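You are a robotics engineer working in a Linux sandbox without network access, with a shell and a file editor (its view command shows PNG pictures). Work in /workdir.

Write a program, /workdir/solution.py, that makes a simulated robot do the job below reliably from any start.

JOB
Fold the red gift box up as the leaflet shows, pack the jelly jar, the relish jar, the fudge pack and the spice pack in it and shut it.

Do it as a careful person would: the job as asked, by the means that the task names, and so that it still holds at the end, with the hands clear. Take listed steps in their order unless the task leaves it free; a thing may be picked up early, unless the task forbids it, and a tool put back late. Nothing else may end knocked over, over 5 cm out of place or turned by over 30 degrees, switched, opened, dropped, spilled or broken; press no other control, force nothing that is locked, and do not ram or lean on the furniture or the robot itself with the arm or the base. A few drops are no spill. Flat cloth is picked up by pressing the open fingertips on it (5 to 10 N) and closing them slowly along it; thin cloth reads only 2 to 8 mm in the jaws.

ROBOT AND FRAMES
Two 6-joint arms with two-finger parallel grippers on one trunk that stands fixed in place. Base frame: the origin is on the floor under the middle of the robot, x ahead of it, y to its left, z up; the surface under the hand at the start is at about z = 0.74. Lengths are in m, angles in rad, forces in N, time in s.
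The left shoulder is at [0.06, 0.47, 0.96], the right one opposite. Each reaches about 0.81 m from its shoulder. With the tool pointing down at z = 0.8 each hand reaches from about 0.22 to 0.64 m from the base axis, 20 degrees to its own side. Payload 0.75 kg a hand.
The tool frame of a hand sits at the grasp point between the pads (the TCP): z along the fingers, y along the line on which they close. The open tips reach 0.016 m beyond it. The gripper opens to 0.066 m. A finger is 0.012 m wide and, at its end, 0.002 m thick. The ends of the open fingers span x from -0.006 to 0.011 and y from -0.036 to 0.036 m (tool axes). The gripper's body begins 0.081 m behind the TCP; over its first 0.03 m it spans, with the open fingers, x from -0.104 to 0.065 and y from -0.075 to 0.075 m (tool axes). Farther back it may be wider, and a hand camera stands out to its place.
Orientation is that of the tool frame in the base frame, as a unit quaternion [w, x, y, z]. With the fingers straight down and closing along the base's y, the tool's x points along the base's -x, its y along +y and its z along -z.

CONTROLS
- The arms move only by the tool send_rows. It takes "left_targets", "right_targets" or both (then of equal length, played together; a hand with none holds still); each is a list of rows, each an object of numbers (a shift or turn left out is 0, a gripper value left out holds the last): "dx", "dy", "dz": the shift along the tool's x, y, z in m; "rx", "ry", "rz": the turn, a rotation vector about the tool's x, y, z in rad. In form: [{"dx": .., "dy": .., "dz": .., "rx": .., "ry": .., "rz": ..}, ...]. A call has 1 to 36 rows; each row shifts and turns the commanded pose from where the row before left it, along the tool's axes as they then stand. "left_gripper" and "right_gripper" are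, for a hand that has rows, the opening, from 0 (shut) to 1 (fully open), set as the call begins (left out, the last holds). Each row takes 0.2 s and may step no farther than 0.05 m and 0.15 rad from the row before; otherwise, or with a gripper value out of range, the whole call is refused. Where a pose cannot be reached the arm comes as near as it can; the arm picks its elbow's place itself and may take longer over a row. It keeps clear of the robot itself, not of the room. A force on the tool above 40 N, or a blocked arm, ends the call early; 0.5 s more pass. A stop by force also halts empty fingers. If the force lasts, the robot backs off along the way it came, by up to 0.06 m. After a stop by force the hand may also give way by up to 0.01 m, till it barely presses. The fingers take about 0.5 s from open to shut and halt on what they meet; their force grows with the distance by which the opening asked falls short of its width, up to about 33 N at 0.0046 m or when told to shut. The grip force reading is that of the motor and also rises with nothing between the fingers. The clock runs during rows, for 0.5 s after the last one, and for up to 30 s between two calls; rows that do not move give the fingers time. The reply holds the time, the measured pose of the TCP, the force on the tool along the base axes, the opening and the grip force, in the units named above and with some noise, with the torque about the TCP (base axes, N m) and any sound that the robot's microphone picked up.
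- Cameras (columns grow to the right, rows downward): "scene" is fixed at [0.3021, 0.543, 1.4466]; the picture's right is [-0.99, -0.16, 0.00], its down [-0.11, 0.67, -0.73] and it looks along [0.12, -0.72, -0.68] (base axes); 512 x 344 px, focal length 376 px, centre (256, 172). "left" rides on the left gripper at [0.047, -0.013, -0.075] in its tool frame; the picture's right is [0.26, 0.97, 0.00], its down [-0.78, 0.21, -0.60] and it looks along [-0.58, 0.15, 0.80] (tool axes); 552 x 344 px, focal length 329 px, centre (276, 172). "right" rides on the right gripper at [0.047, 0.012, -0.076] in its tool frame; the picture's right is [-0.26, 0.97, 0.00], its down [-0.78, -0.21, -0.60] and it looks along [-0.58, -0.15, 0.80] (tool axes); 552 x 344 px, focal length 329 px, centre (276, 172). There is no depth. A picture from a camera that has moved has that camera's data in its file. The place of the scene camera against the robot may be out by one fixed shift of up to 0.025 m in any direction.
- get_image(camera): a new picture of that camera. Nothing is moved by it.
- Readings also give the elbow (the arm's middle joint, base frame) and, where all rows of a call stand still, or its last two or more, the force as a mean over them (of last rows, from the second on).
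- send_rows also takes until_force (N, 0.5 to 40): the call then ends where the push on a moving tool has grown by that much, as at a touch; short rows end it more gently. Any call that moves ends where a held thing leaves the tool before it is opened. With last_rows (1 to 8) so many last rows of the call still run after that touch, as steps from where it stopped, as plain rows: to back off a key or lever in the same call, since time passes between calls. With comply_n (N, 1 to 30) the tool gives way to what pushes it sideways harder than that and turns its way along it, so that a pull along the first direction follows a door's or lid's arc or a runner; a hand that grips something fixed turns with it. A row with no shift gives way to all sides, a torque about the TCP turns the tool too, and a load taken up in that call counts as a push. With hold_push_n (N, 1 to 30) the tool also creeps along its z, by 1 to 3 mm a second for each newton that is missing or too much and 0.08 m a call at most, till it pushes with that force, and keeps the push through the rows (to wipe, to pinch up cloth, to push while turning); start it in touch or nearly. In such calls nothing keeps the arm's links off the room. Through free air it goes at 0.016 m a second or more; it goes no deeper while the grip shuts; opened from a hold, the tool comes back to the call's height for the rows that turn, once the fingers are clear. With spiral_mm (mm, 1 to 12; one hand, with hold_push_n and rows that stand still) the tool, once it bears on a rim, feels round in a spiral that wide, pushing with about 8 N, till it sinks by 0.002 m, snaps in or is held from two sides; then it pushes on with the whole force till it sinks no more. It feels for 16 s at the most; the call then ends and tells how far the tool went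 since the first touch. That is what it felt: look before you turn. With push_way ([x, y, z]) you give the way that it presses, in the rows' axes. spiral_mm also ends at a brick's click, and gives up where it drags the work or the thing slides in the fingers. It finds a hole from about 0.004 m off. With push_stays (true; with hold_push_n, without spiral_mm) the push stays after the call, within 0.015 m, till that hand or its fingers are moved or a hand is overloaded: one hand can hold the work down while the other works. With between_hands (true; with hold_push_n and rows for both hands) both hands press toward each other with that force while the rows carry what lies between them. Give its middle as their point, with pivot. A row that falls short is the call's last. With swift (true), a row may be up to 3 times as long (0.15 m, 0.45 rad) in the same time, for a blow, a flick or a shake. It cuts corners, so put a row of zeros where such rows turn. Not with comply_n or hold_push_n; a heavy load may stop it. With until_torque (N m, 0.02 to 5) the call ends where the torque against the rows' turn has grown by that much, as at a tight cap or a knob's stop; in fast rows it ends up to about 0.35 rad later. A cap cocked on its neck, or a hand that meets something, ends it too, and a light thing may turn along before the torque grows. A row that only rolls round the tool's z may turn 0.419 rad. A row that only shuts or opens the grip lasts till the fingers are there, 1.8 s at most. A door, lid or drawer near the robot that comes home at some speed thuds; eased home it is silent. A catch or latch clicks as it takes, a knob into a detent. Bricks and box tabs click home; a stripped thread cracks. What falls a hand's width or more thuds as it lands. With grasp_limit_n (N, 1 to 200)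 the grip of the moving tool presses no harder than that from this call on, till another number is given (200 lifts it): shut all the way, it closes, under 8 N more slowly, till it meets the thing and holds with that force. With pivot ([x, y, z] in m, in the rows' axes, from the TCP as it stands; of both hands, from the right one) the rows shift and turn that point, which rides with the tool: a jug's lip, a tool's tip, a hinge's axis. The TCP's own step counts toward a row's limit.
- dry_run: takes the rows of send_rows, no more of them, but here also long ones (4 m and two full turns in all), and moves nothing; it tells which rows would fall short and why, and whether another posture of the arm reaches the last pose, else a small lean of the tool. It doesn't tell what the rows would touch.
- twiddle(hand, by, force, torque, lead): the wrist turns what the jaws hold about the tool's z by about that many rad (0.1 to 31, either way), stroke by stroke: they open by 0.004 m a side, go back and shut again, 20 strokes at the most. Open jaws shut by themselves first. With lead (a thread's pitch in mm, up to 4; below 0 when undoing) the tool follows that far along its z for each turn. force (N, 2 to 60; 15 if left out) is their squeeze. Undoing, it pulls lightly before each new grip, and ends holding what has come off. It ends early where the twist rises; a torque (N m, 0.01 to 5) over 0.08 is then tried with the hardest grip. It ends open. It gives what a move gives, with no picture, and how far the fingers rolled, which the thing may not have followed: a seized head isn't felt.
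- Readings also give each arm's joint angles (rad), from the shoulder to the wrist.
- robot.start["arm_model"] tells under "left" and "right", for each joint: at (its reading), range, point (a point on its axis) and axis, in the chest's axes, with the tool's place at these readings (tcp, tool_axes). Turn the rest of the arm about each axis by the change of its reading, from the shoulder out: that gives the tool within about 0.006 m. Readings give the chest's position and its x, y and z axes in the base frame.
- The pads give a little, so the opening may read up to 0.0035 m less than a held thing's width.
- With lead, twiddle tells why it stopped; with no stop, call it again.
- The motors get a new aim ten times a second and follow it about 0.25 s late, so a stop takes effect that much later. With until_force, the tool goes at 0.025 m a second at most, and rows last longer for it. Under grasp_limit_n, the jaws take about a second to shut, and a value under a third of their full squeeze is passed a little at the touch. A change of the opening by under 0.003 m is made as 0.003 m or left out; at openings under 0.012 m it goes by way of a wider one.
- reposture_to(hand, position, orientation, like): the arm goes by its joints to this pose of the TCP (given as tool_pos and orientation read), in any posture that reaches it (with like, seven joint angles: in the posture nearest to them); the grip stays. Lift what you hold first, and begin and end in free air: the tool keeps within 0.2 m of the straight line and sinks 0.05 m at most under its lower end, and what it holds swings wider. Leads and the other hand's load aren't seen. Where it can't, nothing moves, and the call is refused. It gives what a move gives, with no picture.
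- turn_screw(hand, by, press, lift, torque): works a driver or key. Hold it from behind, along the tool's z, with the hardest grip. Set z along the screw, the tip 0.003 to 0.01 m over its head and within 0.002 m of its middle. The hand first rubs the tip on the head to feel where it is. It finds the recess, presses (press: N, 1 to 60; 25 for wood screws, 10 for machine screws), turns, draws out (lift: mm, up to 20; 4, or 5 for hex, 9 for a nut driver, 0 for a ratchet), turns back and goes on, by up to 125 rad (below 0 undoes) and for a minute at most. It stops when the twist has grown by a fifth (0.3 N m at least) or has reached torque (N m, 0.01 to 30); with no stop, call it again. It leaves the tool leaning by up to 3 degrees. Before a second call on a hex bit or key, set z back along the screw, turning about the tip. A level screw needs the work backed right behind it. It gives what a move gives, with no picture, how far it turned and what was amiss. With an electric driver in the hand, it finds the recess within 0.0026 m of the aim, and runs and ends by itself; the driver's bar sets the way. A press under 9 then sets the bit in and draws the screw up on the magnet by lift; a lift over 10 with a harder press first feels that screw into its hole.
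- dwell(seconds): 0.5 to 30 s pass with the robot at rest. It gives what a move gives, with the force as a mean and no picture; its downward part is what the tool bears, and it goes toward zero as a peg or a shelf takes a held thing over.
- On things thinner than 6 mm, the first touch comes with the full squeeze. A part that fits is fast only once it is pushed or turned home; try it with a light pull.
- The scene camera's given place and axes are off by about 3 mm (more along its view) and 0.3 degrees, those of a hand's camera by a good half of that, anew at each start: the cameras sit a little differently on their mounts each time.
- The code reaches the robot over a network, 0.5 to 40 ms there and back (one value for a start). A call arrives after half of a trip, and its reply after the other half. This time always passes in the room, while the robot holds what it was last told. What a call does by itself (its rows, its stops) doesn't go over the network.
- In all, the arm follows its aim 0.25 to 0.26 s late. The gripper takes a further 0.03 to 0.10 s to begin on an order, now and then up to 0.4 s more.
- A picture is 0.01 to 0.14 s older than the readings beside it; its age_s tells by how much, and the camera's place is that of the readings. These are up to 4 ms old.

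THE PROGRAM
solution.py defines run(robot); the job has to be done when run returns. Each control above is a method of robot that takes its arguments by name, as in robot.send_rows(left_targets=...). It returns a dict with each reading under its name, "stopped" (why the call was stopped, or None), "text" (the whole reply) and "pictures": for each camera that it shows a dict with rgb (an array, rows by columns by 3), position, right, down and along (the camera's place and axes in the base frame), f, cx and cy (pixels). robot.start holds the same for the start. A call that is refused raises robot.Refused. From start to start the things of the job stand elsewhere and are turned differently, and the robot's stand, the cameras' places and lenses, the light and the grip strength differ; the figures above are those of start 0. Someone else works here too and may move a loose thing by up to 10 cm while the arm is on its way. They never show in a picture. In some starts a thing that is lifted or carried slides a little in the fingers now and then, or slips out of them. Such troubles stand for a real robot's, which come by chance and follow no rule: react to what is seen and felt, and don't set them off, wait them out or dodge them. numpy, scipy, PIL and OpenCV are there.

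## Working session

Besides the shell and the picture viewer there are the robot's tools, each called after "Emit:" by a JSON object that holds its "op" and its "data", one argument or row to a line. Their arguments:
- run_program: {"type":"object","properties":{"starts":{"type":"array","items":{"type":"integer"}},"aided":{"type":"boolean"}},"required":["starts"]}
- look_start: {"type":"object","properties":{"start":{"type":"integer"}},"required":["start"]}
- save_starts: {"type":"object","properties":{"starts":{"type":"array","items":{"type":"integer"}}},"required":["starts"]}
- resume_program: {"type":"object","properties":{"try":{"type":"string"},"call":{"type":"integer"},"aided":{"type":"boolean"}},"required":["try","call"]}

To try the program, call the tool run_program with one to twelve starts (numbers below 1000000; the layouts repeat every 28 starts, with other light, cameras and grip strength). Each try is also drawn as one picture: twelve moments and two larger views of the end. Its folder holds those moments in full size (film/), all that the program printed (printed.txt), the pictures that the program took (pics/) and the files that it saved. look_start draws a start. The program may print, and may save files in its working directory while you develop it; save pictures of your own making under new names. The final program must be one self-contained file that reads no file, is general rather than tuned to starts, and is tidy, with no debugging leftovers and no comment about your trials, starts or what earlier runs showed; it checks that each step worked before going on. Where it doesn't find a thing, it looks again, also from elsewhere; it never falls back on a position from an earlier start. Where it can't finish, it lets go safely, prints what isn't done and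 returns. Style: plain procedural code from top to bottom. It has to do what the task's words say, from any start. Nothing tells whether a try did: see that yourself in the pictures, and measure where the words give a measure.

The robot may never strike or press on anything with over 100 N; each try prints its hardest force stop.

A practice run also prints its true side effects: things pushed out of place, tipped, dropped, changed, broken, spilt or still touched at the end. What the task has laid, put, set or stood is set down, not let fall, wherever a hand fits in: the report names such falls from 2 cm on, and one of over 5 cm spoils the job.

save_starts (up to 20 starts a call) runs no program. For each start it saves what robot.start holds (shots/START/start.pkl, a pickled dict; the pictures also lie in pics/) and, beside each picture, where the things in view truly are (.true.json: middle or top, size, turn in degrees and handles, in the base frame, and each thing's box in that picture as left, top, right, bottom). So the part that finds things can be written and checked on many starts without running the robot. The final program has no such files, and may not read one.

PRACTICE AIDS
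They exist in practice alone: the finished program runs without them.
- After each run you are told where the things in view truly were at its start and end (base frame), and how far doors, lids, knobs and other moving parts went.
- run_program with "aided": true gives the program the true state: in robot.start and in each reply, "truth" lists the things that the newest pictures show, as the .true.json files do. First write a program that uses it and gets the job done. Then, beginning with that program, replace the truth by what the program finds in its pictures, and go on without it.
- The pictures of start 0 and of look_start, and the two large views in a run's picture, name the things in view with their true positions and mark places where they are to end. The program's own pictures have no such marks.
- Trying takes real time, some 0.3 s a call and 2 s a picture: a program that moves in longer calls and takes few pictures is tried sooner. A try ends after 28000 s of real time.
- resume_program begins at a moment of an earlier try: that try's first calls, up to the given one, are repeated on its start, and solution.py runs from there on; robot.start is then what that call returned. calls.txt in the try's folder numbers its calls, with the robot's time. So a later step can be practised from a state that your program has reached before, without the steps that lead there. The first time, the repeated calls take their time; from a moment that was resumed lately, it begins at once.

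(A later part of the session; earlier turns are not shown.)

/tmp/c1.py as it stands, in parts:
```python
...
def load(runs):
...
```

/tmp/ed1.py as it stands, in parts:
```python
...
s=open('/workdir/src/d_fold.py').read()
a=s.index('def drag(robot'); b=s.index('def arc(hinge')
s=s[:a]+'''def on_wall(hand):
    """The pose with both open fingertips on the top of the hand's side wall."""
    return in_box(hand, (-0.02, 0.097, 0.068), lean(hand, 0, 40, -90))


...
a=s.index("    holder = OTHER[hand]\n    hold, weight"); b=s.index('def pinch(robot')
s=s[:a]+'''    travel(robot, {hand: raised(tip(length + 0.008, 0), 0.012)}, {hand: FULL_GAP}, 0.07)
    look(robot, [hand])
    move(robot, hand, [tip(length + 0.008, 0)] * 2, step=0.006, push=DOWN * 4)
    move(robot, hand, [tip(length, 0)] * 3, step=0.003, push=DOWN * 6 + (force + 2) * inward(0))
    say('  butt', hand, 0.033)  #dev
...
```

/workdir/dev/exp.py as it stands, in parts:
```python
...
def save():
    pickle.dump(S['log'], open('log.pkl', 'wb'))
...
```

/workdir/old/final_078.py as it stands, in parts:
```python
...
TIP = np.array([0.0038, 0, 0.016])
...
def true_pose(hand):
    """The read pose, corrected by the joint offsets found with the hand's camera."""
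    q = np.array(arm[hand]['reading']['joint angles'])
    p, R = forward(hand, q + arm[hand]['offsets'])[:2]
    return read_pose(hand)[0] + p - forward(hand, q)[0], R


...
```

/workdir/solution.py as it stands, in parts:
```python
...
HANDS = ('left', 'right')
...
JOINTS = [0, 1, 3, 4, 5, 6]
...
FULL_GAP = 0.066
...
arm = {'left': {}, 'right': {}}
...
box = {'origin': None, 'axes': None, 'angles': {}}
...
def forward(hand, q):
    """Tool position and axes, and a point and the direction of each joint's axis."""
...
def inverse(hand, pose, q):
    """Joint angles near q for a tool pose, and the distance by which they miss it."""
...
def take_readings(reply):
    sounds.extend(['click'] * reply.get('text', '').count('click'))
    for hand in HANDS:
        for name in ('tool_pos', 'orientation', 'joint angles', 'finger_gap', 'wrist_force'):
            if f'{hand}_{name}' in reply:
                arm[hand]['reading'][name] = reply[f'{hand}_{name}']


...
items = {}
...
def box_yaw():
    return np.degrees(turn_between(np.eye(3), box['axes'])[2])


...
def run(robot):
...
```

```bash
cd /workdir; cat > dev/replay.py <<'EOF'
"""Rebuilds the mind of a final-build try from its pictures: replay.py RUNDIR START -> RUNDIR/minds.pkl {call: mind}"""
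import sys, json, glob, pickle, copy, traceback, numpy as np
from PIL import Image
D='/workdir/runs/'+sys.argv[1]; N=int(sys.argv[2])
exec(open(D+'/solution.py').read())
np.set_printoptions(precision=4, suppress=True, linewidth=200)
calls=[l.split() for l in open(D+'/calls.txt')]
imgs=[int(c[0]) for c in calls if c[-1]=='get_image']
pics=[p for p in sorted(glob.glob(D+'/pics/*.png')) if not p.split('/')[-1].startswith('000')]
MINDS={}; S=dict(i=0,n=0,pending=None)
def mind(): return copy.deepcopy(dict(arm=arm, box=box, items=items, table=table, wood=wood, scene_error=scene_error, truth={}, bias=(np.zeros(3),np.eye(3)), calls=S['n']))
def cam(p): return np.array(p['position']), Rotation.from_matrix(np.column_stack([p['right'],p['down'],p['along']])).as_matrix()
def reading(h,p,R):
    q=inverse(h,(p,R),arm[h]['q']-arm[h]['offsets'])[0]
    return {h+'_tool_pos':list(p),h+'_orientation':list(np.roll(Rotation.from_matrix(R).as_quat(),1)),h+'_joint angles':list(q)}
class Fake:
    Refused=KeyboardInterrupt
    def __init__(s):
        s.start=pickle.load(open('/workdir/shots/%d/start.pkl'%N,'rb')); s.mount={}
        for h in HANDS:
            p=np.array(s.start[h+'_tool_pos']); R=Rotation.from_quat(np.roll(s.start[h+'_orientation'],-1)).as_matrix(); c,C=cam(json.load(open(D+'/pics/000_%s.json'%h)))
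            s.mount[h]=R.T@(c-p),R.T@C
    def flush(s):
        if S['pending']: MINDS[S['pending']]=S['m']; S['pending']=None
    def dwell(s,seconds): S['n']+=1; return {}
    def send_rows(s,**k):
        S['n']+=1; r={'stopped':None,'text':''}; who=[f.name for f in traceback.extract_stack()]
        for h in HANDS:
            if h+'_targets' in k:
                r.update(reading(h,*forward(h,arm[h]['q']-arm[h]['offsets'])[:2]))
                r[h+'_wrist_force']=[0,0,-arm[h]['push'][2]+6*arm[h]['way'][1]]
                if h+'_gripper' in k:
                    g=k[h+'_gripper']*FULL_GAP
                    r[h+'_finger_gap']=g if g>0 else 0.002 if 'pinch' in who else 0.035 if 'pick' in who else 0.008 if 'lock_side' in who else 0
        if 'lock_side' in who and not (N==118): r['text']='click'
        return r
    def get_image(s,camera):
        f=pics[S['i']]; n=imgs[S['i']]; S['i']+=1
        assert f.endswith(camera+'.png'),(f,camera,[x.name for x in traceback.extract_stack()])
        if n!=S['n']+1: print('resync',S['n']+1,'->',n,[x.name for x in traceback.extract_stack()][3:-1])
        S['n']=n
        p=json.load(open(f[:-4]+'.json')); p['rgb']=np.array(Image.open(f).convert('RGB'))
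        if camera in HANDS:
            c,C=cam(p); R=C@s.mount[camera][1].T; take_readings(reading(camera,c-R@s.mount[camera][0],R))
        return {'pictures':{camera:p}}
_drive=drive
def drive(*a,**k):
    if S['n'] in imgs and S['n'] not in MINDS:
        MINDS[S['n']]=mind(); print(S['n'],[x.name for x in traceback.extract_stack()][2:5],np.round(box['origin'][:2]*1000,1) if box['origin'] is not None else '', '%.1f'%box_yaw() if box['axes'] is not None else '', {k:round(v) for k,v in box['angles'].items() if k in('lid','tuck','left wing','right wing','back','front','right outer')},flush=True)
    return _drive(*a,**k)
try: run(Fake())
except Exception: traceback.print_exc()
pickle.dump(MINDS,open(D+'/minds.pkl','wb'))
for h in HANDS: print(h,np.round(arm[h]['offsets'][JOINTS]*1000),np.round(arm[h]['mount']*1000,1))
print(scene_error*1000,{n:(np.round(box['axes'].T@(i['place']-box['origin'])*1000,1),i['yaw']) for n,i in items.items()})
EOF
(for s in 112 111 118; do OMP_NUM_THREADS=1 timeout 1200 python3 dev/replay.py 078_start$s $s > /tmp/replay$s.txt 2>&1; done) > /dev/null 2>&1 &
sleep 45; cat /tmp/replay112.txt
```

```text
3 ['survey', 'views_from', 'travel']   {}
6 ['survey', 'views_from', 'travel']   {}
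9 ['survey', 'views_from', 'travel']   {}
12 ['survey', 'views_from', 'travel']   {}
15 ['survey', 'views_from', 'travel']   {}
18 ['survey', 'views_from', 'travel']   {}
22 ['survey', 'views_from', 'travel'] [332.8 -54.1] -14.5 {'front': 0, 'back': 0, 'lid': 0, 'tuck': 0, 'left wing': 0, 'right outer': 0, 'right wing': 0}
25 ['survey', 'views_from', 'travel'] [332.8 -54.1] -14.5 {'front': 0, 'back': 0, 'lid': 0, 'tuck': 0, 'left wing': 0, 'right outer': 0, 'right wing': 0}
28 ['survey', 'views_from', 'travel'] [332.8 -54.1] -14.5 {'front': 0, 'back': 0, 'lid': 0, 'tuck': 0, 'left wing': 0, 'right outer': 0, 'right wing': 0}
31 ['survey', 'views_from', 'travel'] [332.8 -54.1] -14.5 {'front': 0, 'back': 0, 'lid': 0, 'tuck': 0, 'left wing': 0, 'right outer': 0, 'right wing': 0}
35 ['clear_table', 'shift_item', 'draw_nearer'] [332.8 -54.1] -14.5 {'front': 0, 'back': 0, 'lid': 0, 'tuck': 0, 'left wing': 0, 'right outer': 0, 'right wing': 0}
45 ['clear_table', 'shift_item', 'draw_nearer'] [332.8 -54.1] -14.5 {'front': 0, 'back': 0, 'lid': 0, 'tuck': 0, 'left wing': 0, 'right outer': 0, 'right wing': 0}
48 ['clear_table', 'shift_item', 'draw_nearer'] [332.8 -54.1] -14.5 {'front': 0, 'back': 0, 'lid': 0, 'tuck': 0, 'left wing': 0, 'right outer': 0, 'right wing': 0}
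52 ['clear_table', 'shift_item', 'pick'] [332.8 -54.1] -14.5 {'front': 0, 'back': 0, 'lid': 0, 'tuck': 0, 'left wing': 0, 'right outer': 0, 'right wing': 0}
55 ['clear_table', 'shift_item', 'pick'] [332.8 -54.1] -14.5 {'front': 0, 'back': 0, 'lid': 0, 'tuck': 0, 'left wing': 0, 'right outer': 0, 'right wing': 0}
64 ['clear_table', 'shift_item', 'pick'] [332.8 -54.1] -14.5 {'front': 0, 'back': 0, 'lid': 0, 'tuck': 0, 'left wing': 0, 'right outer': 0, 'right wing': 0}
68 ['clear_table', 'shift_item', 'pick'] [332.8 -54.1] -14.5 {'front': 0, 'back': 0, 'lid': 0, 'tuck': 0, 'left wing': 0, 'right outer': 0, 'right wing': 0}
77 ['fold_tray', 'find_box', 'views_from'] [332.8 -54.1] -14.5 {'front': 0, 'back': 0, 'lid': 0, 'tuck': 0, 'left wing': 0, 'right outer': 0, 'right wing': 0}
82 ['fold_tray', 'square_up', 'press'] [332.5 -53.7] -14.4 {'front': 0, 'back': 0, 'lid': 0, 'tuck': -1, 'left wing': 0, 'right outer': 0, 'right wing': 0}
85 ['fold_tray', 'square_up', 'drag'] [332.8 -52.1] -14.5 {'front': 0, 'back': 0, 'lid': 0, 'tuck': -2, 'left wing': 0, 'right outer': 0, 'right wing': 0}
92 ['fold_tray', 'square_up', 'press'] [294.4  -7.5] -1.2 {'front': 0, 'back': 0, 'lid': 1, 'tuck': -2, 'left wing': -1, 'right outer': 0, 'right wing': -1}
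95 ['fold_tray', 'square_up', 'drag'] [294.5  -6.3] -1.2 {'front': 0, 'back': 0, 'lid': 1, 'tuck': -3, 'left wing': -1, 'right outer': 0, 'right wing': 0}
102 ['fold_tray', 'fold_wall', 'take_ear'] [282.9  -4.1] -0.0 {'front': 0, 'back': -1, 'lid': 1, 'tuck': -3, 'left wing': -1, 'right outer': 0, 'right wing': -1}
resync 106 -> 107 ['fold_wall', 'take_ear', 'prise', 'look', 'take_view']
108 ['fold_tray', 'fold_wall', 'take_ear'] [282.9  -4.5] -0.0 {'front': 0, 'back': -1, 'lid': 1, 'tuck': -3, 'left wing': -1, 'right outer': 0, 'right wing': -1}
115 ['fold_tray', 'fold_wall', 'take_ear'] [285.3  -1.8] -1.5 {'front': 1, 'back': -1, 'lid': 1, 'tuck': -3, 'left wing': -1, 'right outer': 1, 'right wing': -1}
resync 131 -> 132 ['fold_wall', 'find_box', 'views_from', 'take_view']
134 ['fold_tray', 'square_up', 'press'] [410.8   6.6] -7.3 {'front': 1, 'back': 80, 'lid': 1, 'tuck': -2, 'left wing': -2, 'right outer': 1, 'right wing': -1}
137 ['fold_tray', 'square_up', 'drag'] [411.6   7.7] -7.5 {'front': 1, 'back': 80, 'lid': 1, 'tuck': -2, 'left wing': -2, 'right outer': 1, 'right wing': -1}
144 ['fold_tray', 'fold_wall', 'take_ear'] [420.2   3. ] -1.7 {'front': 1, 'back': 79, 'lid': 1, 'tuck': -1, 'left wing': -3, 'right outer': 1, 'right wing': -1}
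resync 148 -> 149 ['fold_wall', 'take_ear', 'prise', 'look', 'take_view']
150 ['fold_tray', 'fold_wall', 'take_ear'] [420.1   3.7] -1.6 {'front': 1, 'back': 79, 'lid': 1, 'tuck': -1, 'left wing': -3, 'right outer': 1, 'right wing': -1}
157 ['fold_tray', 'fold_wall', 'take_ear'] [419.   5.] -1.7 {'front': 2, 'back': 79, 'lid': 1, 'tuck': 0, 'left wing': -3, 'right outer': 1, 'right wing': -1}
175 ['fold_tray', 'fold_ears', 'hold_front'] [417.7   8.2] -1.6 {'front': 91, 'back': 78, 'lid': 0, 'tuck': 2, 'left wing': -4, 'right outer': 1, 'right wing': -1}
181 ['fold_tray', 'fold_ears', 'fold_ear'] [417.5   8.6] -1.6 {'front': 89, 'back': 78, 'lid': 0, 'tuck': 2, 'left wing': -4, 'right outer': 1, 'right wing': -1}
196 ['fold_tray', 'let_go', 'move'] [417.8   7.6] -1.9 {'front': 88, 'back': 73, 'lid': -1, 'tuck': 2, 'left wing': -4, 'right outer': 1, 'right wing': -1}
203 ['fold_tray', 'fold_ears', 'hold_front'] [416.2   8.9] -1.8 {'front': 88, 'back': 72, 'lid': -1, 'tuck': 2, 'left wing': -4, 'right outer': 1, 'right wing': -1}
209 ['fold_tray', 'fold_ears', 'fold_ear'] [415.7   8.6] -1.7 {'front': 89, 'back': 72, 'lid': -1, 'tuck': 2, 'left wing': -4, 'right outer': 1, 'right wing': -1}
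224 ['fold_tray', 'raise_side', 'lift_side'] [415.   11.4] -1.4 {'front': 88, 'back': 72, 'lid': -1, 'tuck': 3, 'left wing': -4, 'right outer': 1, 'right wing': -1}
227 ['fold_tray', 'raise_side', 'lift_side'] [415.   11.3] -1.2 {'front': 88, 'back': 72, 'lid': -1, 'tuck': 3, 'left wing': -4, 'right outer': 1, 'right wing': -1}
233 ['fold_tray', 'raise_side', 'push_outer'] [415.6  13.1] -0.7 {'front': 88, 'back': 72, 'lid': -1, 'tuck': 3, 'left wing': -4, 'right outer': 1, 'right wing': 0}
240 ['fold_tray', 'move', 'drive'] [415.2  14.2] -0.6 {'front': 88, 'back': 72, 'lid': -1, 'tuck': 3, 'left wing': -4, 'right outer': 28, 'right wing': 0}
248 ['fold_tray', 'hold_back', 'take_hold'] [414.8  17.8] -0.5 {'front': 88, 'back': 73, 'lid': -1, 'tuck': 4, 'left wing': -5, 'right outer': 29, 'right wing': 1}
254 ['fold_tray', 'roll_side', 'move'] [416.5  16.5] 0.0 {'front': 88, 'back': 88, 'lid': 0, 'tuck': 4, 'left wing': -5, 'right outer': 35, 'right wing': 1}
resync 272 -> 276 ['look', 'take_view']
277 ['fold_tray', 'raise_side', 'lift_side'] [418.4  15.2] 1.0 {'front': 88, 'back': 91, 'lid': 1, 'tuck': 4, 'left wing': -4, 'right outer': 91, 'right wing': 1}
280 ['fold_tray', 'raise_side', 'lift_side'] [419.2  13.9] 0.4 {'front': 88, 'back': 92, 'lid': 1, 'tuck': 4, 'left wing': -4, 'right outer': 91, 'right wing': 1}
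286 ['fold_tray', 'raise_side', 'push_outer'] [420.   12.2] -0.1 {'front': 88, 'back': 91, 'lid': 1, 'tuck': 5, 'left wing': -3, 'right outer': 92, 'right wing': 0}
293 ['fold_tray', 'roll_side', 'move'] [420.6  10.4] -0.0 {'front': 88, 'back': 91, 'lid': 1, 'tuck': 4, 'left wing': -2, 'right outer': 92, 'right wing': 0}
314 ['fold_tray', 'seat_side', 'press'] [420.3  13.7] -0.1 {'front': 89, 'back': 91, 'lid': 1, 'tuck': 5, 'left wing': -2, 'right outer': 95, 'right wing': 0}
327 ['pack_all', 'pack', 'pick'] [420.3  13.7] -0.1 {'front': 89, 'back': 91, 'lid': 1, 'tuck': 5, 'left wing': -2, 'right outer': 95, 'right wing': 0}
332 ['pack_all', 'pack', 'put_in'] [420.3  13.7] -0.1 {'front': 89, 'back': 91, 'lid': 1, 'tuck': 5, 'left wing': -2, 'right outer': 95, 'right wing': 0}
338 ['pack_all', 'pack', 'put_in'] [420.3  13.7] -0.1 {'front': 89, 'back': 91, 'lid': 1, 'tuck': 5, 'left wing': -2, 'right outer': 95, 'right wing': 0}
344 ['pack_all', 'pack', 'pick'] [420.7  12.7] -0.0 {'front': 88, 'back': 91, 'lid': 1, 'tuck': 5, 'left wing': -3, 'right outer': 95, 'right wing': 0}
347 ['pack_all', 'pack', 'pick'] [420.7  12.7] -0.0 {'front': 88, 'back': 91, 'lid': 1, 'tuck': 5, 'left wing': -3, 'right outer': 95, 'right wing': 0}
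352 ['pack_all', 'pack', 'put_in'] [420.7  12.7] -0.0 {'front': 88, 'back': 91, 'lid': 1, 'tuck': 5, 'left wing': -3, 'right outer': 95, 'right wing': 0}
358 ['pack_all', 'pack', 'put_in'] [420.7  12.7] -0.0 {'front': 88, 'back': 91, 'lid': 1, 'tuck': 5, 'left wing': -3, 'right outer': 95, 'right wing': 0}
364 ['pack_all', 'pack', 'pick'] [421.2  12.6] -0.0 {'front': 88, 'back': 91, 'lid': 1, 'tuck': 5, 'left wing': -3, 'right outer': 95, 'right wing': 0}
367 ['pack_all', 'pack', 'pick'] [421.2  12.6] -0.0 {'front': 88, 'back': 91, 'lid': 1, 'tuck': 5, 'left wing': -3, 'right outer': 95, 'right wing': 0}
372 ['pack_all', 'pack', 'put_in'] [421.2  12.6] -0.0 {'front': 88, 'back': 91, 'lid': 1, 'tuck': 5, 'left wing': -3, 'right outer': 95, 'right wing': 0}
378 ['pack_all', 'pack', 'put_in'] [421.2  12.6] -0.0 {'front': 88, 'back': 91, 'lid': 1, 'tuck': 5, 'left wing': -3, 'right outer': 95, 'right wing': 0}
384 ['pack_all', 'pack', 'pick'] [421.1  12.6] -0.0 {'front': 88, 'back': 91, 'lid': 1, 'tuck': 5, 'left wing': -3, 'right outer': 95, 'right wing': 0}
387 ['pack_all', 'pack', 'pick'] [421.1  12.6] -0.0 {'front': 88, 'back': 91, 'lid': 1, 'tuck': 5, 'left wing': -3, 'right outer': 95, 'right wing': 0}
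393 ['pack_all', 'pack', 'put_in'] [421.1  12.6] -0.0 {'front': 88, 'back': 91, 'lid': 1, 'tuck': 5, 'left wing': -3, 'right outer': 95, 'right wing': 0}
399 ['pack_all', 'pack', 'put_in'] [421.1  12.6] -0.0 {'front': 88, 'back': 91, 'lid': 1, 'tuck': 5, 'left wing': -3, 'right outer': 95, 'right wing': 0}
405 ['shut_lid', 'square_up', 'press'] [420.6  12.4] 0.0 {'front': 88, 'back': 91, 'lid': 1, 'tuck': 5, 'left wing': -3, 'right outer': 95, 'right wing': 0}
408 ['shut_lid', 'square_up', 'drag'] [420.2  14.3] -0.1 {'front': 88, 'back': 91, 'lid': 1, 'tuck': 5, 'left wing': -3, 'right outer': 95, 'right wing': 1}
415 ['shut_lid', 'hold_tuck', 'take_hold'] [425.6   2.6] 0.6 {'front': 88, 'back': 91, 'lid': 1, 'tuck': 5, 'left wing': -3, 'right outer': 95, 'right wing': 1}
427 ['shut_lid', 'fold_wing', 'sweep'] [412.8   1.9] -0.5 {'front': 87, 'back': 90, 'lid': -1, 'tuck': 5, 'left wing': -2, 'right outer': 95, 'right wing': 88}
435 ['shut_lid', 'let_go', 'move'] [420.9   4. ] 1.7 {'front': 87, 'back': 90, 'lid': -1, 'tuck': 5, 'left wing': -2, 'right outer': 94, 'right wing': 88}
441 ['shut_lid', 'hold_tuck', 'take_hold'] [420.7   3.8] 1.4 {'front': 87, 'back': 90, 'lid': -2, 'tuck': 5, 'left wing': -2, 'right outer': 94, 'right wing': 88}
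453 ['shut_lid', 'hold_wall', 'press'] [420.3   2.5] 1.6 {'front': 87, 'back': 90, 'lid': -1, 'tuck': 6, 'left wing': 96, 'right outer': 94, 'right wing': 88}
463 ['shut_lid', 'tuck_in', 'travel'] [443.5   0.1] 2.7 {'front': 86, 'back': 92, 'lid': 1, 'tuck': 45, 'left wing': 96, 'right outer': 94, 'right wing': 88}
485 ['shut_lid', 'hold_wall', 'press'] [475.5  -0.1] 1.8 {'front': 87, 'back': 92, 'lid': 55, 'tuck': 102, 'left wing': 96, 'right outer': 94, 'right wing': 88}
509 ['shut_lid', 'hold_wall', 'press'] [476.9  -1.4] 1.9 {'front': 87, 'back': 92, 'lid': 56, 'tuck': 57, 'left wing': 96, 'right outer': 93, 'right wing': 88}
533 ['shut_lid', 'hold_wall', 'press'] [477.3  -1.5] 2.1 {'front': 87, 'back': 93, 'lid': 55, 'tuck': 71, 'left wing': 96, 'right outer': 92, 'right wing': 88}
557 ['shut_lid', 'hold_wall', 'press'] [478.   -2.2] 2.3 {'front': 87, 'back': 92, 'lid': 55, 'tuck': 50, 'left wing': 96, 'right outer': 91, 'right wing': 88}
Stopped: the lid does not stay shut. Not done: shut the lid.
left [ 2.  4. -2. 16.  8. -0.] [ 0.9  0.6 -0.  -0.4  1.5 -0.2]
right [ 16.   7.   2. -49.   3.  16.] [-0.2 -0.2  1.   1.2  0.4  0.1]
[-8.0203 -3.3167  0.8324 -0.3502  1.1914 -1.091 ] {'spice pack': (array([-82.7, -16.9,   3. ]), 0), 'fudge pack': (array([-80.7,  54.1,   3. ]), 0), 'relish jar': (array([-24.1, -18.2,   3. ]), 0), 'jelly jar': (array([-21.6,  52.8,   3. ]), 0)}
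```

Emit:
{"op": "save_starts", "data": {
  "starts": [100,101,102,103,105,106,107,108,109,110,113,114,115,116,119,120,121]
}}

```text
shots/100: start.pkl, pics/000_scene.true.json, pics/000_right.true.json, pics/000_left.true.json
shots/101: start.pkl, pics/000_scene.true.json, pics/000_right.true.json, pics/000_left.true.json
shots/102: start.pkl, pics/000_scene.true.json, pics/000_right.true.json, pics/000_left.true.json
shots/103: start.pkl, pics/000_scene.true.json, pics/000_right.true.json, pics/000_left.true.json
shots/105: start.pkl, pics/000_scene.true.json, pics/000_right.true.json, pics/000_left.true.json
shots/106: start.pkl, pics/000_scene.true.json, pics/000_right.true.json, pics/000_left.true.json
shots/107: start.pkl, pics/000_scene.true.json, pics/000_right.true.json, pics/000_left.true.json
shots/108: start.pkl, pics/000_scene.true.json, pics/000_right.true.json, pics/000_left.true.json
shots/109: start.pkl, pics/000_scene.true.json, pics/000_right.true.json, pics/000_left.true.json
shots/110: start.pkl, pics/000_scene.true.json, pics/000_right.true.json, pics/000_left.true.json
shots/113: start.pkl, pics/000_scene.true.json, pics/000_right.true.json, pics/000_left.true.json
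shots/114: start.pkl, pics/000_scene.true.json, pics/000_right.true.json, pics/000_left.true.json
shots/115: start.pkl, pics/000_scene.true.json, pics/000_right.true.json, pics/000_left.true.json
shots/116: start.pkl, pics/000_scene.true.json, pics/000_right.true.json, pics/000_left.true.json
shots/119: start.pkl, pics/000_scene.true.json, pics/000_right.true.json, pics/000_left.true.json
shots/120: start.pkl, pics/000_scene.true.json, pics/000_right.true.json, pics/000_left.true.json
shots/121: start.pkl, pics/000_scene.true.json, pics/000_right.true.json, pics/000_left.true.json
```

```bash
cd /workdir; sleep 30; grep -A20 "shut_lid" /tmp/replay111.txt | cut -c1-220 | tail -22; tail -22 /tmp/replay118.txt | cut -c1-220
```

```text
426 ['shut_lid', 'hold_tuck', 'take_hold'] [418.8   5.9] 0.9 {'front': 89, 'back': 92, 'lid': 0, 'tuck': 3, 'left wing': 1, 'right outer': 91, 'right wing': -1}
438 ['shut_lid', 'let_go', 'move'] [416.8   9.2] 1.1 {'front': 89, 'back': 91, 'lid': -1, 'tuck': 4, 'left wing': 1, 'right outer': 91, 'right wing': 102}
444 ['shut_lid', 'hold_tuck', 'take_hold'] [416.3   8. ] 0.9 {'front': 89, 'back': 92, 'lid': -1, 'tuck': 4, 'left wing': 1, 'right outer': 91, 'right wing': 102}
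456 ['shut_lid', 'hold_wall', 'press'] [415.2   7.9] 0.9 {'front': 89, 'back': 91, 'lid': 0, 'tuck': 4, 'left wing': 104, 'right outer': 91, 'right wing': 102}
resync 465 -> 468 ['crease_tuck', 'look', 'take_view']
469 ['shut_lid', 'tuck_in', 'travel'] [427.3  10.5] 2.4 {'front': 89, 'back': 92, 'lid': 1, 'tuck': 48, 'left wing': 104, 'right outer': 91, 'right wing': 102}
491 ['shut_lid', 'hold_wall', 'press'] [461.9  11.9] 2.6 {'front': 89, 'back': 91, 'lid': 54, 'tuck': 54, 'left wing': 104, 'right outer': 90, 'right wing': 102}
515 ['shut_lid', 'hold_wall', 'press'] [465.9  10.9] 4.2 {'front': 89, 'back': 91, 'lid': 54, 'tuck': 90, 'left wing': 104, 'right outer': 90, 'right wing': 102}
539 ['shut_lid', 'hold_wall', 'press'] [469.2  11.5] 5.6 {'front': 89, 'back': 92, 'lid': 54, 'tuck': 90, 'left wing': 104, 'right outer': 90, 'right wing': 102}
resync 561 -> 564 ['find_box', 'views_from', 'take_view']
566 ['shut_lid', 'hold_wall', 'press'] [493.8  14. ] 7.7 {'front': 89, 'back': 93, 'lid': 52, 'tuck': 42, 'left wing': 104, 'right outer': 90, 'right wing': 102}
Stopped: the lid does not stay shut. Not done: shut the lid.
left [ 2.  0. -2. 18. -6. 24.] [ 0.2  0.2 -0.9 -0.3 -1.4 -0.2]
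right [ -3.   5.  -2. -17.  25.  17.] [-1.7 -0.4  0.6  0.9 -1.6  0.1]
[ 7.1985 11.1589  3.0257  0.371  -0.4943 -2.4833] {'spice pack': (array([-101. ,  -31.5,    3. ]), 0), 'fudge pack': (array([-90.6,  36.9,   3. ]), 3), 'relish jar': (array([-49.9, -35.4,   3. ]), 0), 'jelly jar': (array
97 ['fold_tray', 'fold_wall', 'take_ear'] [281.2   0.4] -0.1 {'front': 0, 'back': -1, 'lid': 2, 'tuck': -2, 'left wing': -2, 'right outer': 0, 'right wing': 0}
104 ['fold_tray', 'fold_wall', 'take_ear'] [284.8   1.2] -1.5 {'front': 1, 'back': -1, 'lid': 1, 'tuck': -3, 'left wing': -2, 'right outer': 0, 'right wing': 0}
122 ['fold_tray', 'square_up', 'press'] [417.2  12.1] -7.7 {'front': 0, 'back': 80, 'lid': 0, 'tuck': -3, 'left wing': -2, 'right outer': 0, 'right wing': 0}
125 ['fold_tray', 'square_up', 'drag'] [418.   12.3] -7.6 {'front': 1, 'back': 80, 'lid': 0, 'tuck': -3, 'left wing': -2, 'right outer': 0, 'right wing': 1}
132 ['fold_tray', 'fold_wall', 'take_ear'] [422.4   5. ] -1.7 {'front': 0, 'back': 79, 'lid': -1, 'tuck': -3, 'left wing': -1, 'right outer': 0, 'right wing': 0}
137 ['fold_tray', 'fold_wall', 'take_ear'] [423.    5.2] -1.6 {'front': 1, 'back': 79, 'lid': -1, 'tuck': -3, 'left wing': -2, 'right outer': 0, 'right wing': 1}
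144 ['fold_tray', 'fold_wall', 'take_ear'] [423.6   6.3] -1.2 {'front': 1, 'back': 79, 'lid': -1, 'tuck': -2, 'left wing': -2, 'right outer': 0, 'right wing': 0}
162 ['fold_tray', 'fold_ears', 'hold_front'] [423.7   7.9] -0.5 {'front': 83, 'back': 78, 'lid': -1, 'tuck': -1, 'left wing': -3, 'right outer': 0, 'right wing': 0}
168 ['fold_tray', 'fold_ears', 'fold_ear'] [426.5   8.7] -0.1 {'front': 89, 'back': 78, 'lid': -1, 'tuck': 0, 'left wing': -3, 'right outer': 0, 'right wing': 0}
183 ['fold_tray', 'let_go', 'move'] [425.  10.] -0.5 {'front': 89, 'back': 73, 'lid': -3, 'tuck': 0, 'left wing': -4, 'right outer': 0, 'right wing': -1}
190 ['fold_tray', 'fold_ears', 'hold_front'] [427.2   6.9] -0.5 {'front': 89, 'back': 73, 'lid': -2, 'tuck': 0, 'left wing': -3, 'right outer': 0, 'right wing': -2}
196 ['fold_tray', 'fold_ears', 'fold_ear'] [428.4   6.2] -0.3 {'front': 89, 'back': 73, 'lid': -2, 'tuck': 0, 'left wing': -3, 'right outer': 0, 'right wing': -2}
211 ['fold_tray', 'raise_side', 'lift_side'] [427.8   6.5] -0.2 {'front': 88, 'back': 71, 'lid': -2, 'tuck': 1, 'left wing': -3, 'right outer': -1, 'right wing': -2}
214 ['fold_tray', 'raise_side', 'lift_side'] [427.7   7.7] -0.1 {'front': 88, 'back': 71, 'lid': -2, 'tuck': 1, 'left wing': -3, 'right outer': -1, 'right wing': -2}
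220 ['fold_tray', 'raise_side', 'push_outer'] [427.6  10.7] 0.3 {'front': 88, 'back': 70, 'lid': -2, 'tuck': 2, 'left wing': -4, 'right outer': 1, 'right wing': -2}
227 ['fold_tray', 'move', 'drive'] [428.2  11.1] 0.6 {'front': 88, 'back': 70, 'lid': -1, 'tuck': 2, 'left wing': -4, 'right outer': 29, 'right wing': -1}
235 ['fold_tray', 'hold_back', 'take_hold'] [429.3  11.5] 1.4 {'front': 88, 'back': 71, 'lid': -1, 'tuck': 2, 'left wing': -4, 'right outer': 29, 'right wing': -1}
241 ['fold_tray', 'roll_side', 'move'] [429.   12.8] 2.2 {'front': 88, 'back': 85, 'lid': -1, 'tuck': 2, 'left wing': -4, 'right outer': 29, 'right wing': -1}
Stopped: the tabs of the right wall do not click home. Not done: fold the box; pack the jars and the packs; shut the lid.
left [-15.  -2.  -3.  61.  -4.  22.] [ 1.6  0.5 -0.6 -0.8  2.4 -0.4]
right [-12.   5.  -6.  30.  17.  14.] [-0.4  0.3  0.7 -0.4  0.6 -0.1]
[ 2.5982 -3.6923  5.1497  0.3472 -0.6106 -0.8459] {'spice pack': (array([ 149.5, -254.6,    0. ]), 159), 'fudge pack': (array([163.5, 199.2,   0. ]), 144), 'relish jar': (array([ 229.8, -274.6,    0. ]), 0), 'jelly jar':
```

```bash
cd /workdir; (printf '078_start%s\n' 110 113 114 115 116 117 119 120 121; printf '075_start%s\n' 100 101 102 103 105 106 107 108 109) | xargs -P2 -I{} sh -c 's=$(echo {} | sed "s/.*start//"); OMP_NUM_THREADS=1 timeout 300 python3 dev/replay.py {} $s > /tmp/replay$s.txt 2>&1' > /dev/null 2>&1 &
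python3 - <<'EOF'
import cv2,numpy as np
from PIL import Image
L=[('078_start112','487_scene'),('078_start112','497_scene'),('078_start112','498_right'),('078_start111','504_scene'),('078_start111','505_right')]
ims=[]
for d,n in L:
    im=np.array(Image.open(f'/workdir/runs/{d}/pics/{n}.png').convert('RGB')); im=np.uint8(255*(im/255)**.7)
    im=cv2.resize(im,(750,480),interpolation=cv2.INTER_CUBIC); cv2.putText(im,d+n,(3,12),0,.45,(0,255,255)); ims.append(im)
ims=ims[1:]
Image.fromarray(np.vstack([np.hstack(ims[i:i+2]) for i in range(0,4,2)])).save('/workdir/v/a.png')
EOF
sed -n '454,472p' runs/078_start111/calls.txt | tr '\n' ';'; grep -h "bent\|creased\|== wings" runs/07[2-6]*/dev.txt | cut -c1-200 | head -60
```

```text
454 837.1 s send_rows;455 837.1 s get_image;456 837.1 s get_image;457 842.6 s send_rows;458 844.3 s send_rows;459 845.4 s send_rows;460 846.5 s send_rows;461 847.6 s send_rows;462 851.1 s send_rows;463 857.6 s dwell;464 859.1 s send_rows;465 860.0 s send_rows;466 861.5 s send_rows;467 866.1 s send_rows;468 866.1 s get_image;469 866.1 s get_image;470 867.6 s send_rows;471 872.5 s send_rows;472 875.2 s send_rows;482 857s == wings tuck=2 lw=93 rw=91 | 419 -2 741 y1 t0
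487 874s   bent [ 34.6  61.  191. ] g2.2 [-6. -6.  5.] lid=-4 tuck=95 lw=93 rw=91 | 419 -2 742 y1 t0
493 883s == creased tuck=55 lw=93 rw=91? | 419 -2 741 y1 t0
461 840s == wings tuck=2 lw=92 rw=93 | 424 1 741 y0 t0
466 858s   bent [ 34.5  60.2 191.6] g1.9 [-6. -4.  5.] lid=-3 tuck=94 lw=92 rw=93 | 424 1 741 y0 t0
472 866s == creased tuck=54 lw=92 rw=93? | 424 1 741 y0 t0
496 869s == wings tuck=2 lw=92 rw=91 | 428 4 741 y2 t0
501 887s   bent [ 35.9  60.2 191.3] g2.0 [-4. -4.  5.] lid=-3 tuck=94 lw=92 rw=91 | 429 5 741 y2 t0
507 895s == creased tuck=54 lw=92 rw=91? | 429 5 741 y2 t0
466 825s == wings lw=92 rw=92 | 422 -3 741 y0 t0
471 842s   bent [ 42.7  63.  192. ] g1.8 [-5. -6.  5.] lid=-5 tuck=95 lw=92 rw=92 | 424 -3 742 y1 t0
477 851s == creased tuck=55 lw=92 rw=92? | 424 -3 741 y1 t0
475 849s == wings tuck=2 lw=90 rw=92 | 417 2 741 y0 t0
480 866s   bent [ 34.3  58.8 191.1] g1.8 [-7. -4.  5.] lid=-3 tuck=95 lw=90 rw=92 | 417 2 741 y0 t0
486 875s == creased tuck=55 lw=90 rw=92? | 417 2 741 y0 t0
489 847s == wings tuck=2 lw=90 rw=92 | 425 3 741 y-2 t0
494 864s   bent [ 36.7  60.1 192.2] g1.8 [-6. -6.  4.] lid=-4 tuck=94 lw=90 rw=92 | 426 3 742 y-2 t0
500 873s == creased tuck=54 lw=90 rw=92? | 426 3 741 y-2 t0
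513 888s == wings lw=91 rw=90 | 419 5 741 y2 t0
518 906s   bent [ 36.5  60.  191.3] g1.9 [-6. -4.  6.] lid=-3 tuck=94 lw=91 rw=90 | 419 5 741 y2 t0
524 914s == creased tuck=55 lw=91 rw=90? | 419 5 741 y2 t0
485 884s == wings lw=89 rw=75 | 417 0 741 y3 t0
491 903s   bent [ 38.6  60.5 193. ] g2.2 [-6. -5.  6.] lid=-3 tuck=93 lw=89 rw=75 | 417 0 741 y4 t0
497 911s == creased tuck=54 lw=89 rw=75? | 417 0 741 y4 t0
513 898s == wings lw=89 rw=93 | 423 10 741 y1 t0
518 915s   bent [ 34.7  57.6 191.8] g1.9 [-6. -3.  5.] lid=-3 tuck=94 lw=89 rw=93 | 424 10 742 y1 t0
524 924s == creased lid=2 tuck=54 lw=89 rw=93? | 424 10 741 y1 t0
493 890s == wings lw=92 rw=92 | 409 8 741 y1 t0
498 908s   bent [ 34.7  61.6 191.3] g1.8 [-7. -5.  6.] lid=-4 tuck=96? lw=92 rw=91 | 409 8 742 y1 t0
504 917s == creased lid=2 tuck=96? lw=91 rw=91 | 409 8 741 y1 t0
504 874s == wings lw=91 rw=93 | 411 1 741 y1 t0
509 891s   bent [ 36.   60.2 192. ] g2.0 [-6. -6.  5.] lid=-3 tuck=94 lw=91 rw=93 | 411 1 741 y1 t0
515 900s == creased tuck=54 lw=91 rw=93? | 411 1 741 y1 t0
451 802s == wings lw=89 rw=94 | 422 4 741 y3 t0
456 819s   bent [ 37.9  61.5 190.5] g2.2 [-6. -5.  5.] lid=-3 tuck=94 lw=89 rw=94 | 424 4 742 y4 t0
462 828s == creased tuck=54 lw=89 rw=94? | 424 4 741 y4 t0
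476 835s == wings lw=89 rw=90 | 420 -3 741 y-1 t0
481 852s   bent [ 36.2  59.5 191.2] g1.9 [-5. -5.  5.] lid=-4 tuck=94 lw=89 rw=90 | 421 -3 742 y0 t0
487 861s == creased tuck=54 lw=89 rw=90? | 421 -3 741 y0 t0
509 882s == wings tuck=2 lw=92 rw=92 | 426 1 741 y0 t0
514 899s   bent [ 35.6  60.8 189.8] g1.9 [-6. -6.  5.] lid=-3 tuck=96 lw=92 rw=92 | 427 1 742 y1 t0
520 908s == creased lid=2 tuck=55 lw=92 rw=92? | 427 1 741 y1 t0
511 869s == wings lw=94 rw=92 | 428 3 741 y0 t0
516 887s   bent [ 33.5  62.  189.7] g2.0 [-6. -4.  5.] lid=-3 tuck=94 lw=94 rw=92 | 428 3 742 y0 t0
522 895s == creased tuck=55 lw=94 rw=92? | 428 3 741 y0 t0
462 825s == wings lw=92 rw=93 | 429 -1 741 y2 t0
467 842s   bent [ 38.3  61.9 191.7] g1.9 [-6. -4.  6.] lid=-3 tuck=94 lw=92 rw=92 | 429 -1 741 y2 t0
473 851s == creased lid=2 tuck=54 lw=92 rw=92? | 429 -1 741 y2 t0
545 934s == wings lw=90 rw=96 | 417 4 741 y4 t0
551 953s   bent [ 34.9  59.1 191.4] g2.0 [-6. -5.  5.] lid=-4 tuck=95 lw=90 rw=96 | 418 4 741 y5 t0
557 962s == creased tuck=55 lw=90 rw=96? | 418 4 741 y5 t0
499 876s == wings tuck=2 lw=94 rw=91 | 425 -4 741 y0 t0
504 894s   bent [ 34.7  62.  190.7] g2.2 [-7. -5.  5.] lid=-4 tuck=96 lw=94 rw=91 | 427 -4 742 y0 t0
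510 902s == creased tuck=56 lw=94 rw=91? | 427 -4 741 y0 t0
481 845s == wings lw=91 rw=93 | 416 5 741 y0 t0
486 862s   bent [ 33.   58.9 191.7] g1.8 [-4. -4.  5.] lid=-3 tuck=95 lw=91 rw=93 | 416 5 741 y0 t0
492 871s == creased tuck=55? lw=91 rw=93 | 416 5 741 y0 t0
485 851s == wings lw=91 rw=93 | 421 -3 741 y-2 t0
490 869s   bent [ 35.3  60.4 191.7] g2.0 [-6. -6.  5.] lid=-3 tuck=94 lw=91 rw=93 | 422 -3 742 y-2 t0
496 878s == creased tuck=55 lw=91 rw=93? | 422 -3 741 y-2 t0
```

View /workdir/v/a.png

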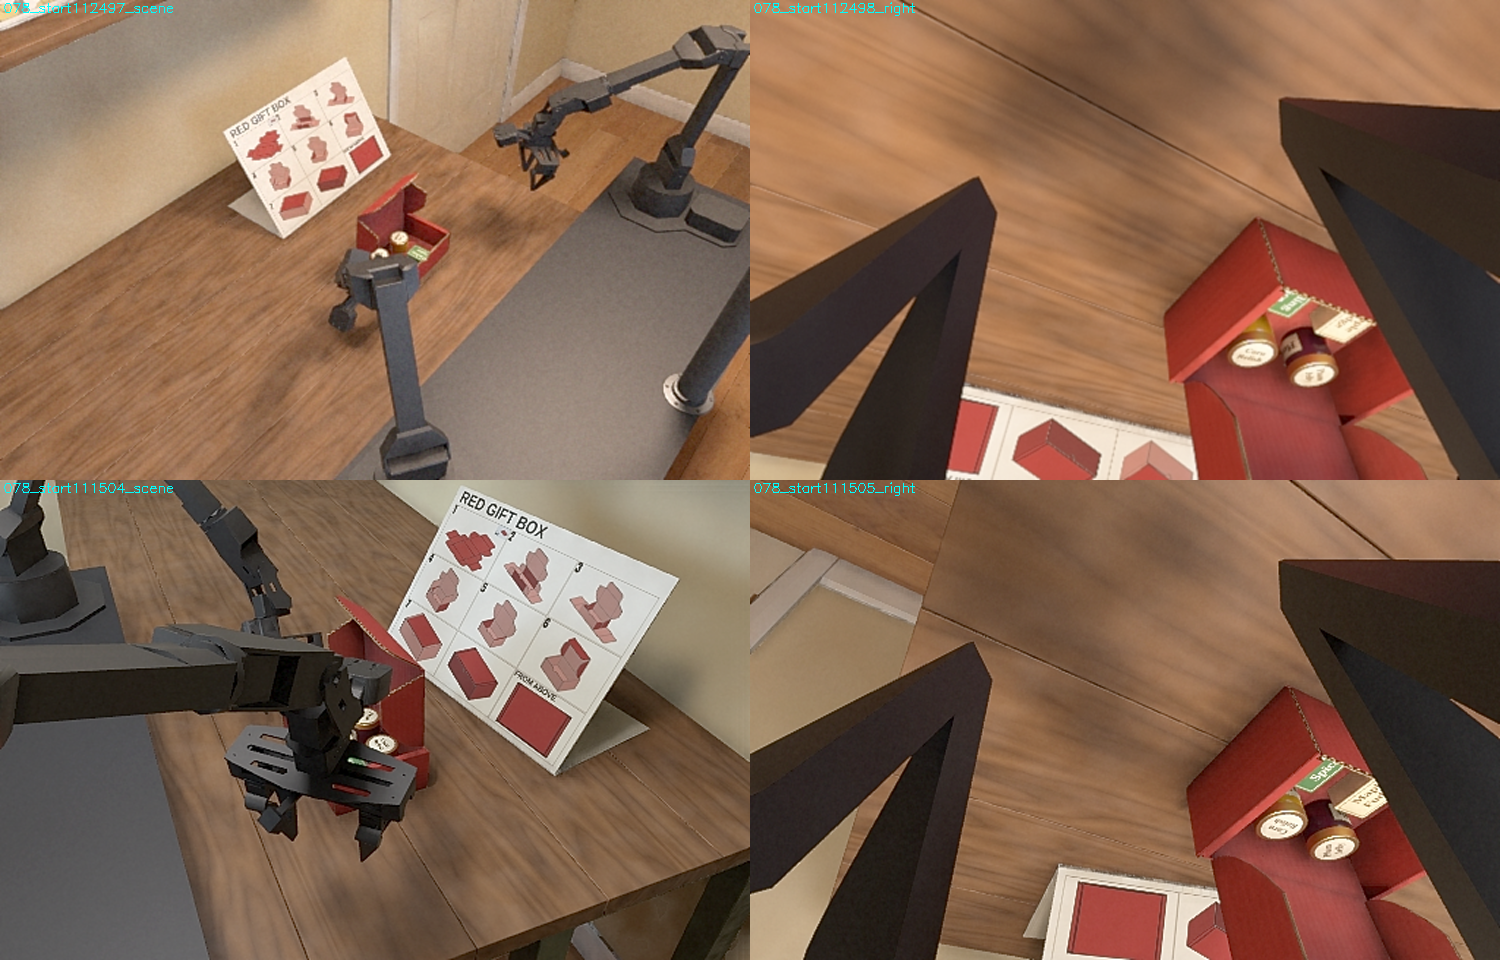

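```bash
cd /workdir; cat > /tmp/hw.py <<'EOF'
import glob,pickle,numpy as np,sys
exec(open('/workdir/old/final_078.py').read())
np.set_printoptions(precision=1,suppress=True,linewidth=200)
for d in sorted(glob.glob('/workdir/runs/07[2-6]*')):
    try: M=pickle.load(open(d+'/marks.pkl','rb')); mv=pickle.load(open(d+'/moves.pkl','rb'))
    except Exception: continue
    if 'wings' not in M or 'creased' not in M: continue
    m=M['wings']; arm.update(m['arm']); box.update(m['box']); row=[]
    for x in mv:
        if m['calls']<x['n']<=M['creased']['calls']:
            take_readings(x['r']); p,R=true_pose('left'); t=box['axes'].T@(p+R@TIP-box['origin'])
            row.append((t*1000,x['r'].get('left_wrist_force')))
    print(d[-12:],len(row),row[0][0],row[1][0],np.array(row[1][1]),row[-1][0],np.array(row[-1][1]))
EOF
python3 /tmp/hw.py; for f in /tmp/replay1*.txt; do echo $f $(grep -A1 "shut_lid', 'hold_wall" $f | head -1 | cut -c1-70) '|' $(grep -B1 "'tuck_in'" $f | cut -c1-90 | tail -2 | sed 's/{.*//'); done
```

```text
/072_start13 8 [-22.3  96.6  73.9] [-18.6  98.7  69. ] [-1.1 -0.4 16.3] [-18.4  99.2  68.6] [-1.6  1.1 17.5]
/072_start18 8 [-21.   96.9  74.3] [-19.1  97.   70.2] [ 0.4  1.6 21.4] [-18.7  97.5  70. ] [-0.8  0.8 20. ]
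/072_start23 8 [-22.3  96.8  75.3] [-20.9  97.9  66.3] [ 1.8  0.4 16.5] [-20.5  98.8  65.9] [-1.3  1.2 17.2]
/072_start25 8 [-22.   98.1  73.6] [-20.9  96.4  69.7] [-5.3  5.  21.2] [-20.5  96.5  69.2] [-2.4  2.2 18.9]
/072_start34 8 [-22.6  97.6  70.2] [-19.8  97.2  68.5] [ 0.9 -1.1 13.8] [-19.8  98.   68. ] [ 1.8 -1.1 14.4]
/072_start36 8 [-20.9  96.3  74.6] [-20.6  98.2  66.5] [-0.8  2.1 15.7] [-20.4  98.3  66.2] [-0.9  1.1 15.7]
/072_start38 8 [-22.9  97.5  73.4] [-19.6  98.3  67.3] [-1.   2.1 16.2] [-19.2  98.5  67.1] [-1.5  0.9 15.6]
/072_start40 9 [-21.4  98.1  74. ] [-21.8  99.2  63.4] [-1.6  1.9 12.6] [-21.7  99.5  62.9] [-0.2  0.4 17.9]
/072_start52 8 [-22.5  97.4  73.2] [-20.5  97.9  69.7] [-0.1  0.1 18. ] [-20.3  98.3  69. ] [-2.3  0.9 18.1]
s/072_start7 8 [-22.8  98.3  74.8] [-22.   98.3  63.7] [ 3.3 -1.  14.2] [-22.   99.4  63.4] [ 1.2 -0.4 13.7]
/073_start40 8 [-21.3  97.1  73.8] [-22.5  99.4  63.2] [-3.9  3.1 14.6] [-22.2  99.6  62.8] [-1.7  2.  12.5]
/073_start56 8 [-22.9  97.   75.4] [-22.1  98.6  64.4] [ 1.4 -1.1 15.3] [-21.6  99.3  64.1] [-0.7  1.4 15.4]
/073_start57 8 [-20.2  97.3  75.4] [-22.1  99.4  63.7] [-0.9  1.7 13.8] [-21.9  99.6  63.4] [-1.2  0.9 14.6]
/073_start58 8 [-20.3  96.1  76.1] [-22.1  98.   66.9] [-0.2  2.4 18.1] [-21.8  98.   66.8] [-0.4  2.7 17.8]
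/073_start59 8 [-21.1  97.4  74.1] [-21.1  98.1  65.5] [ 4.3 -2.2 14.1] [-20.8  98.7  65.1] [ 0.6 -0.1 13.9]
/073_start60 8 [-20.5  98.8  73.5] [-21.2  96.3  68. ] [-6.5  4.6 19.8] [-21.   96.6  67.7] [ 2.  -0.1 17.6]
/073_start63 9 [-21.7  98.7  72.7] [-21.4  99.   64.6] [ 0.3  0.8 12.9] [-21.4 100.   64.1] [ 1.  -0.7 16.2]
/074_start61 8 [-21.8  98.   72.6] [-22.4  99.5  66.2] [ 2.7 -1.7 14.3] [-22.5 100.2  65.7] [ 0.7 -0.2 13.6]
/074_start62 8 [-22.8  97.6  73.4] [-20.4  97.6  67. ] [ 0.2  0.9 17.3] [-20.2  98.2  66.8] [-0.6  0.6 15.7]
/074_start64 8 [-22.8  99.8  71.1] [-20.1  97.7  67.4] [ 1.8 -0.8 15.6] [-20.2  98.3  66.9] [-1.5  1.3 14.4]
/074_start65 8 [-20.8  97.3  74.4] [-20.   97.   68.5] [-0.7  1.8 17.6] [-19.3  97.7  68.3] [-1.2  2.  18. ]
/074_start66 8 [-22.   98.1  72.5] [-21.3  98.1  64.3] [ 0.9 -0.6 14.4] [-21.4  98.6  64. ] [-0.9  0.3 14.1]
/074_start67 8 [-20.5  98.   74.6] [-19.6  95.7  70.1] [ 1.7 -1.2 20.9] [-19.2  96.8  70.2] [-0.4  1.8 20.1]
/074_start68 8 [-20.5  96.6  72.6] [-21.   99.9  64.2] [-4.1  2.8 14. ] [-20.9 100.3  63.6] [ 1.7 -1.3 14.1]
/074_start69 8 [-21.4  97.4  73.4] [-19.9  96.9  70.6] [-6.8  4.5 20.6] [-19.4  96.5  70.6] [-2.9  1.6 21.1]
/074_start70 8 [-21.7  98.7  73.6] [-21.4  96.5  67.3] [ 3.4 -0.5 17.6] [-21.5  97.   66.8] [ 0.6 -0.6 18.2]
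/074_start71 8 [-21.6  97.9  74.6] [-20.9  95.5  71.3] [-3.4  1.7 23.5] [-20.4  95.9  71. ] [-2.4  1.9 20.9]
076_start104 8 [-23.4  96.9  72.4] [-19.8 100.1  62.2] [ 1.4  0.2 14.3] [-19.8 100.6  61.9] [ 0.6  0.5 13.6]
/tmp/replay110.txt 560 ['shut_lid', 'hold_wall', 'press'] [417.5 -1.9] 1.1 {'front': 89, | 560 ['shut_lid', 'hold_wall', 'press'] [417.5 -1.9] 1.1 570 ['shut_lid', 'tuck_in', 'travel'] [418.9 -0.4] 1.6
/tmp/replay111.txt 456 ['shut_lid', 'hold_wall', 'press'] [415.2 7.9] 0.9 {'front': 89, | resync 465 -> 468 ['crease_tuck', 'look', 'take_view'] 469 ['shut_lid', 'tuck_in', 'travel'] [427.3 10.5] 2.4
/tmp/replay112.txt 453 ['shut_lid', 'hold_wall', 'press'] [420.3 2.5] 1.6 {'front': 87, | 453 ['shut_lid', 'hold_wall', 'press'] [420.3 2.5] 1.6 463 ['shut_lid', 'tuck_in', 'travel'] [443.5 0.1] 2.7
/tmp/replay113.txt 430 ['shut_lid', 'hold_wall', 'press'] [403.7 7.4] -1.3 {'front': 89 | 430 ['shut_lid', 'hold_wall', 'press'] [403.7 7.4] -1.3 440 ['shut_lid', 'tuck_in', 'travel'] [404.8 8.1] -0.7
/tmp/replay114.txt 443 ['shut_lid', 'hold_wall', 'press'] [417.5 5.9] -2.9 {'front': 89 | 443 ['shut_lid', 'hold_wall', 'press'] [417.5 5.9] -2.9 453 ['shut_lid', 'tuck_in', 'travel'] [417.3 6.8] -2.0
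/tmp/replay115.txt 441 ['shut_lid', 'hold_wall', 'press'] [430.1 2.8] 0.2 {'front': 89, | 441 ['shut_lid', 'hold_wall', 'press'] [430.1 2.8] 0.2 451 ['shut_lid', 'tuck_in', 'travel'] [430. 3.4] 1.1
/tmp/replay116.txt |
/tmp/replay117.txt |
/tmp/replay118.txt |
```

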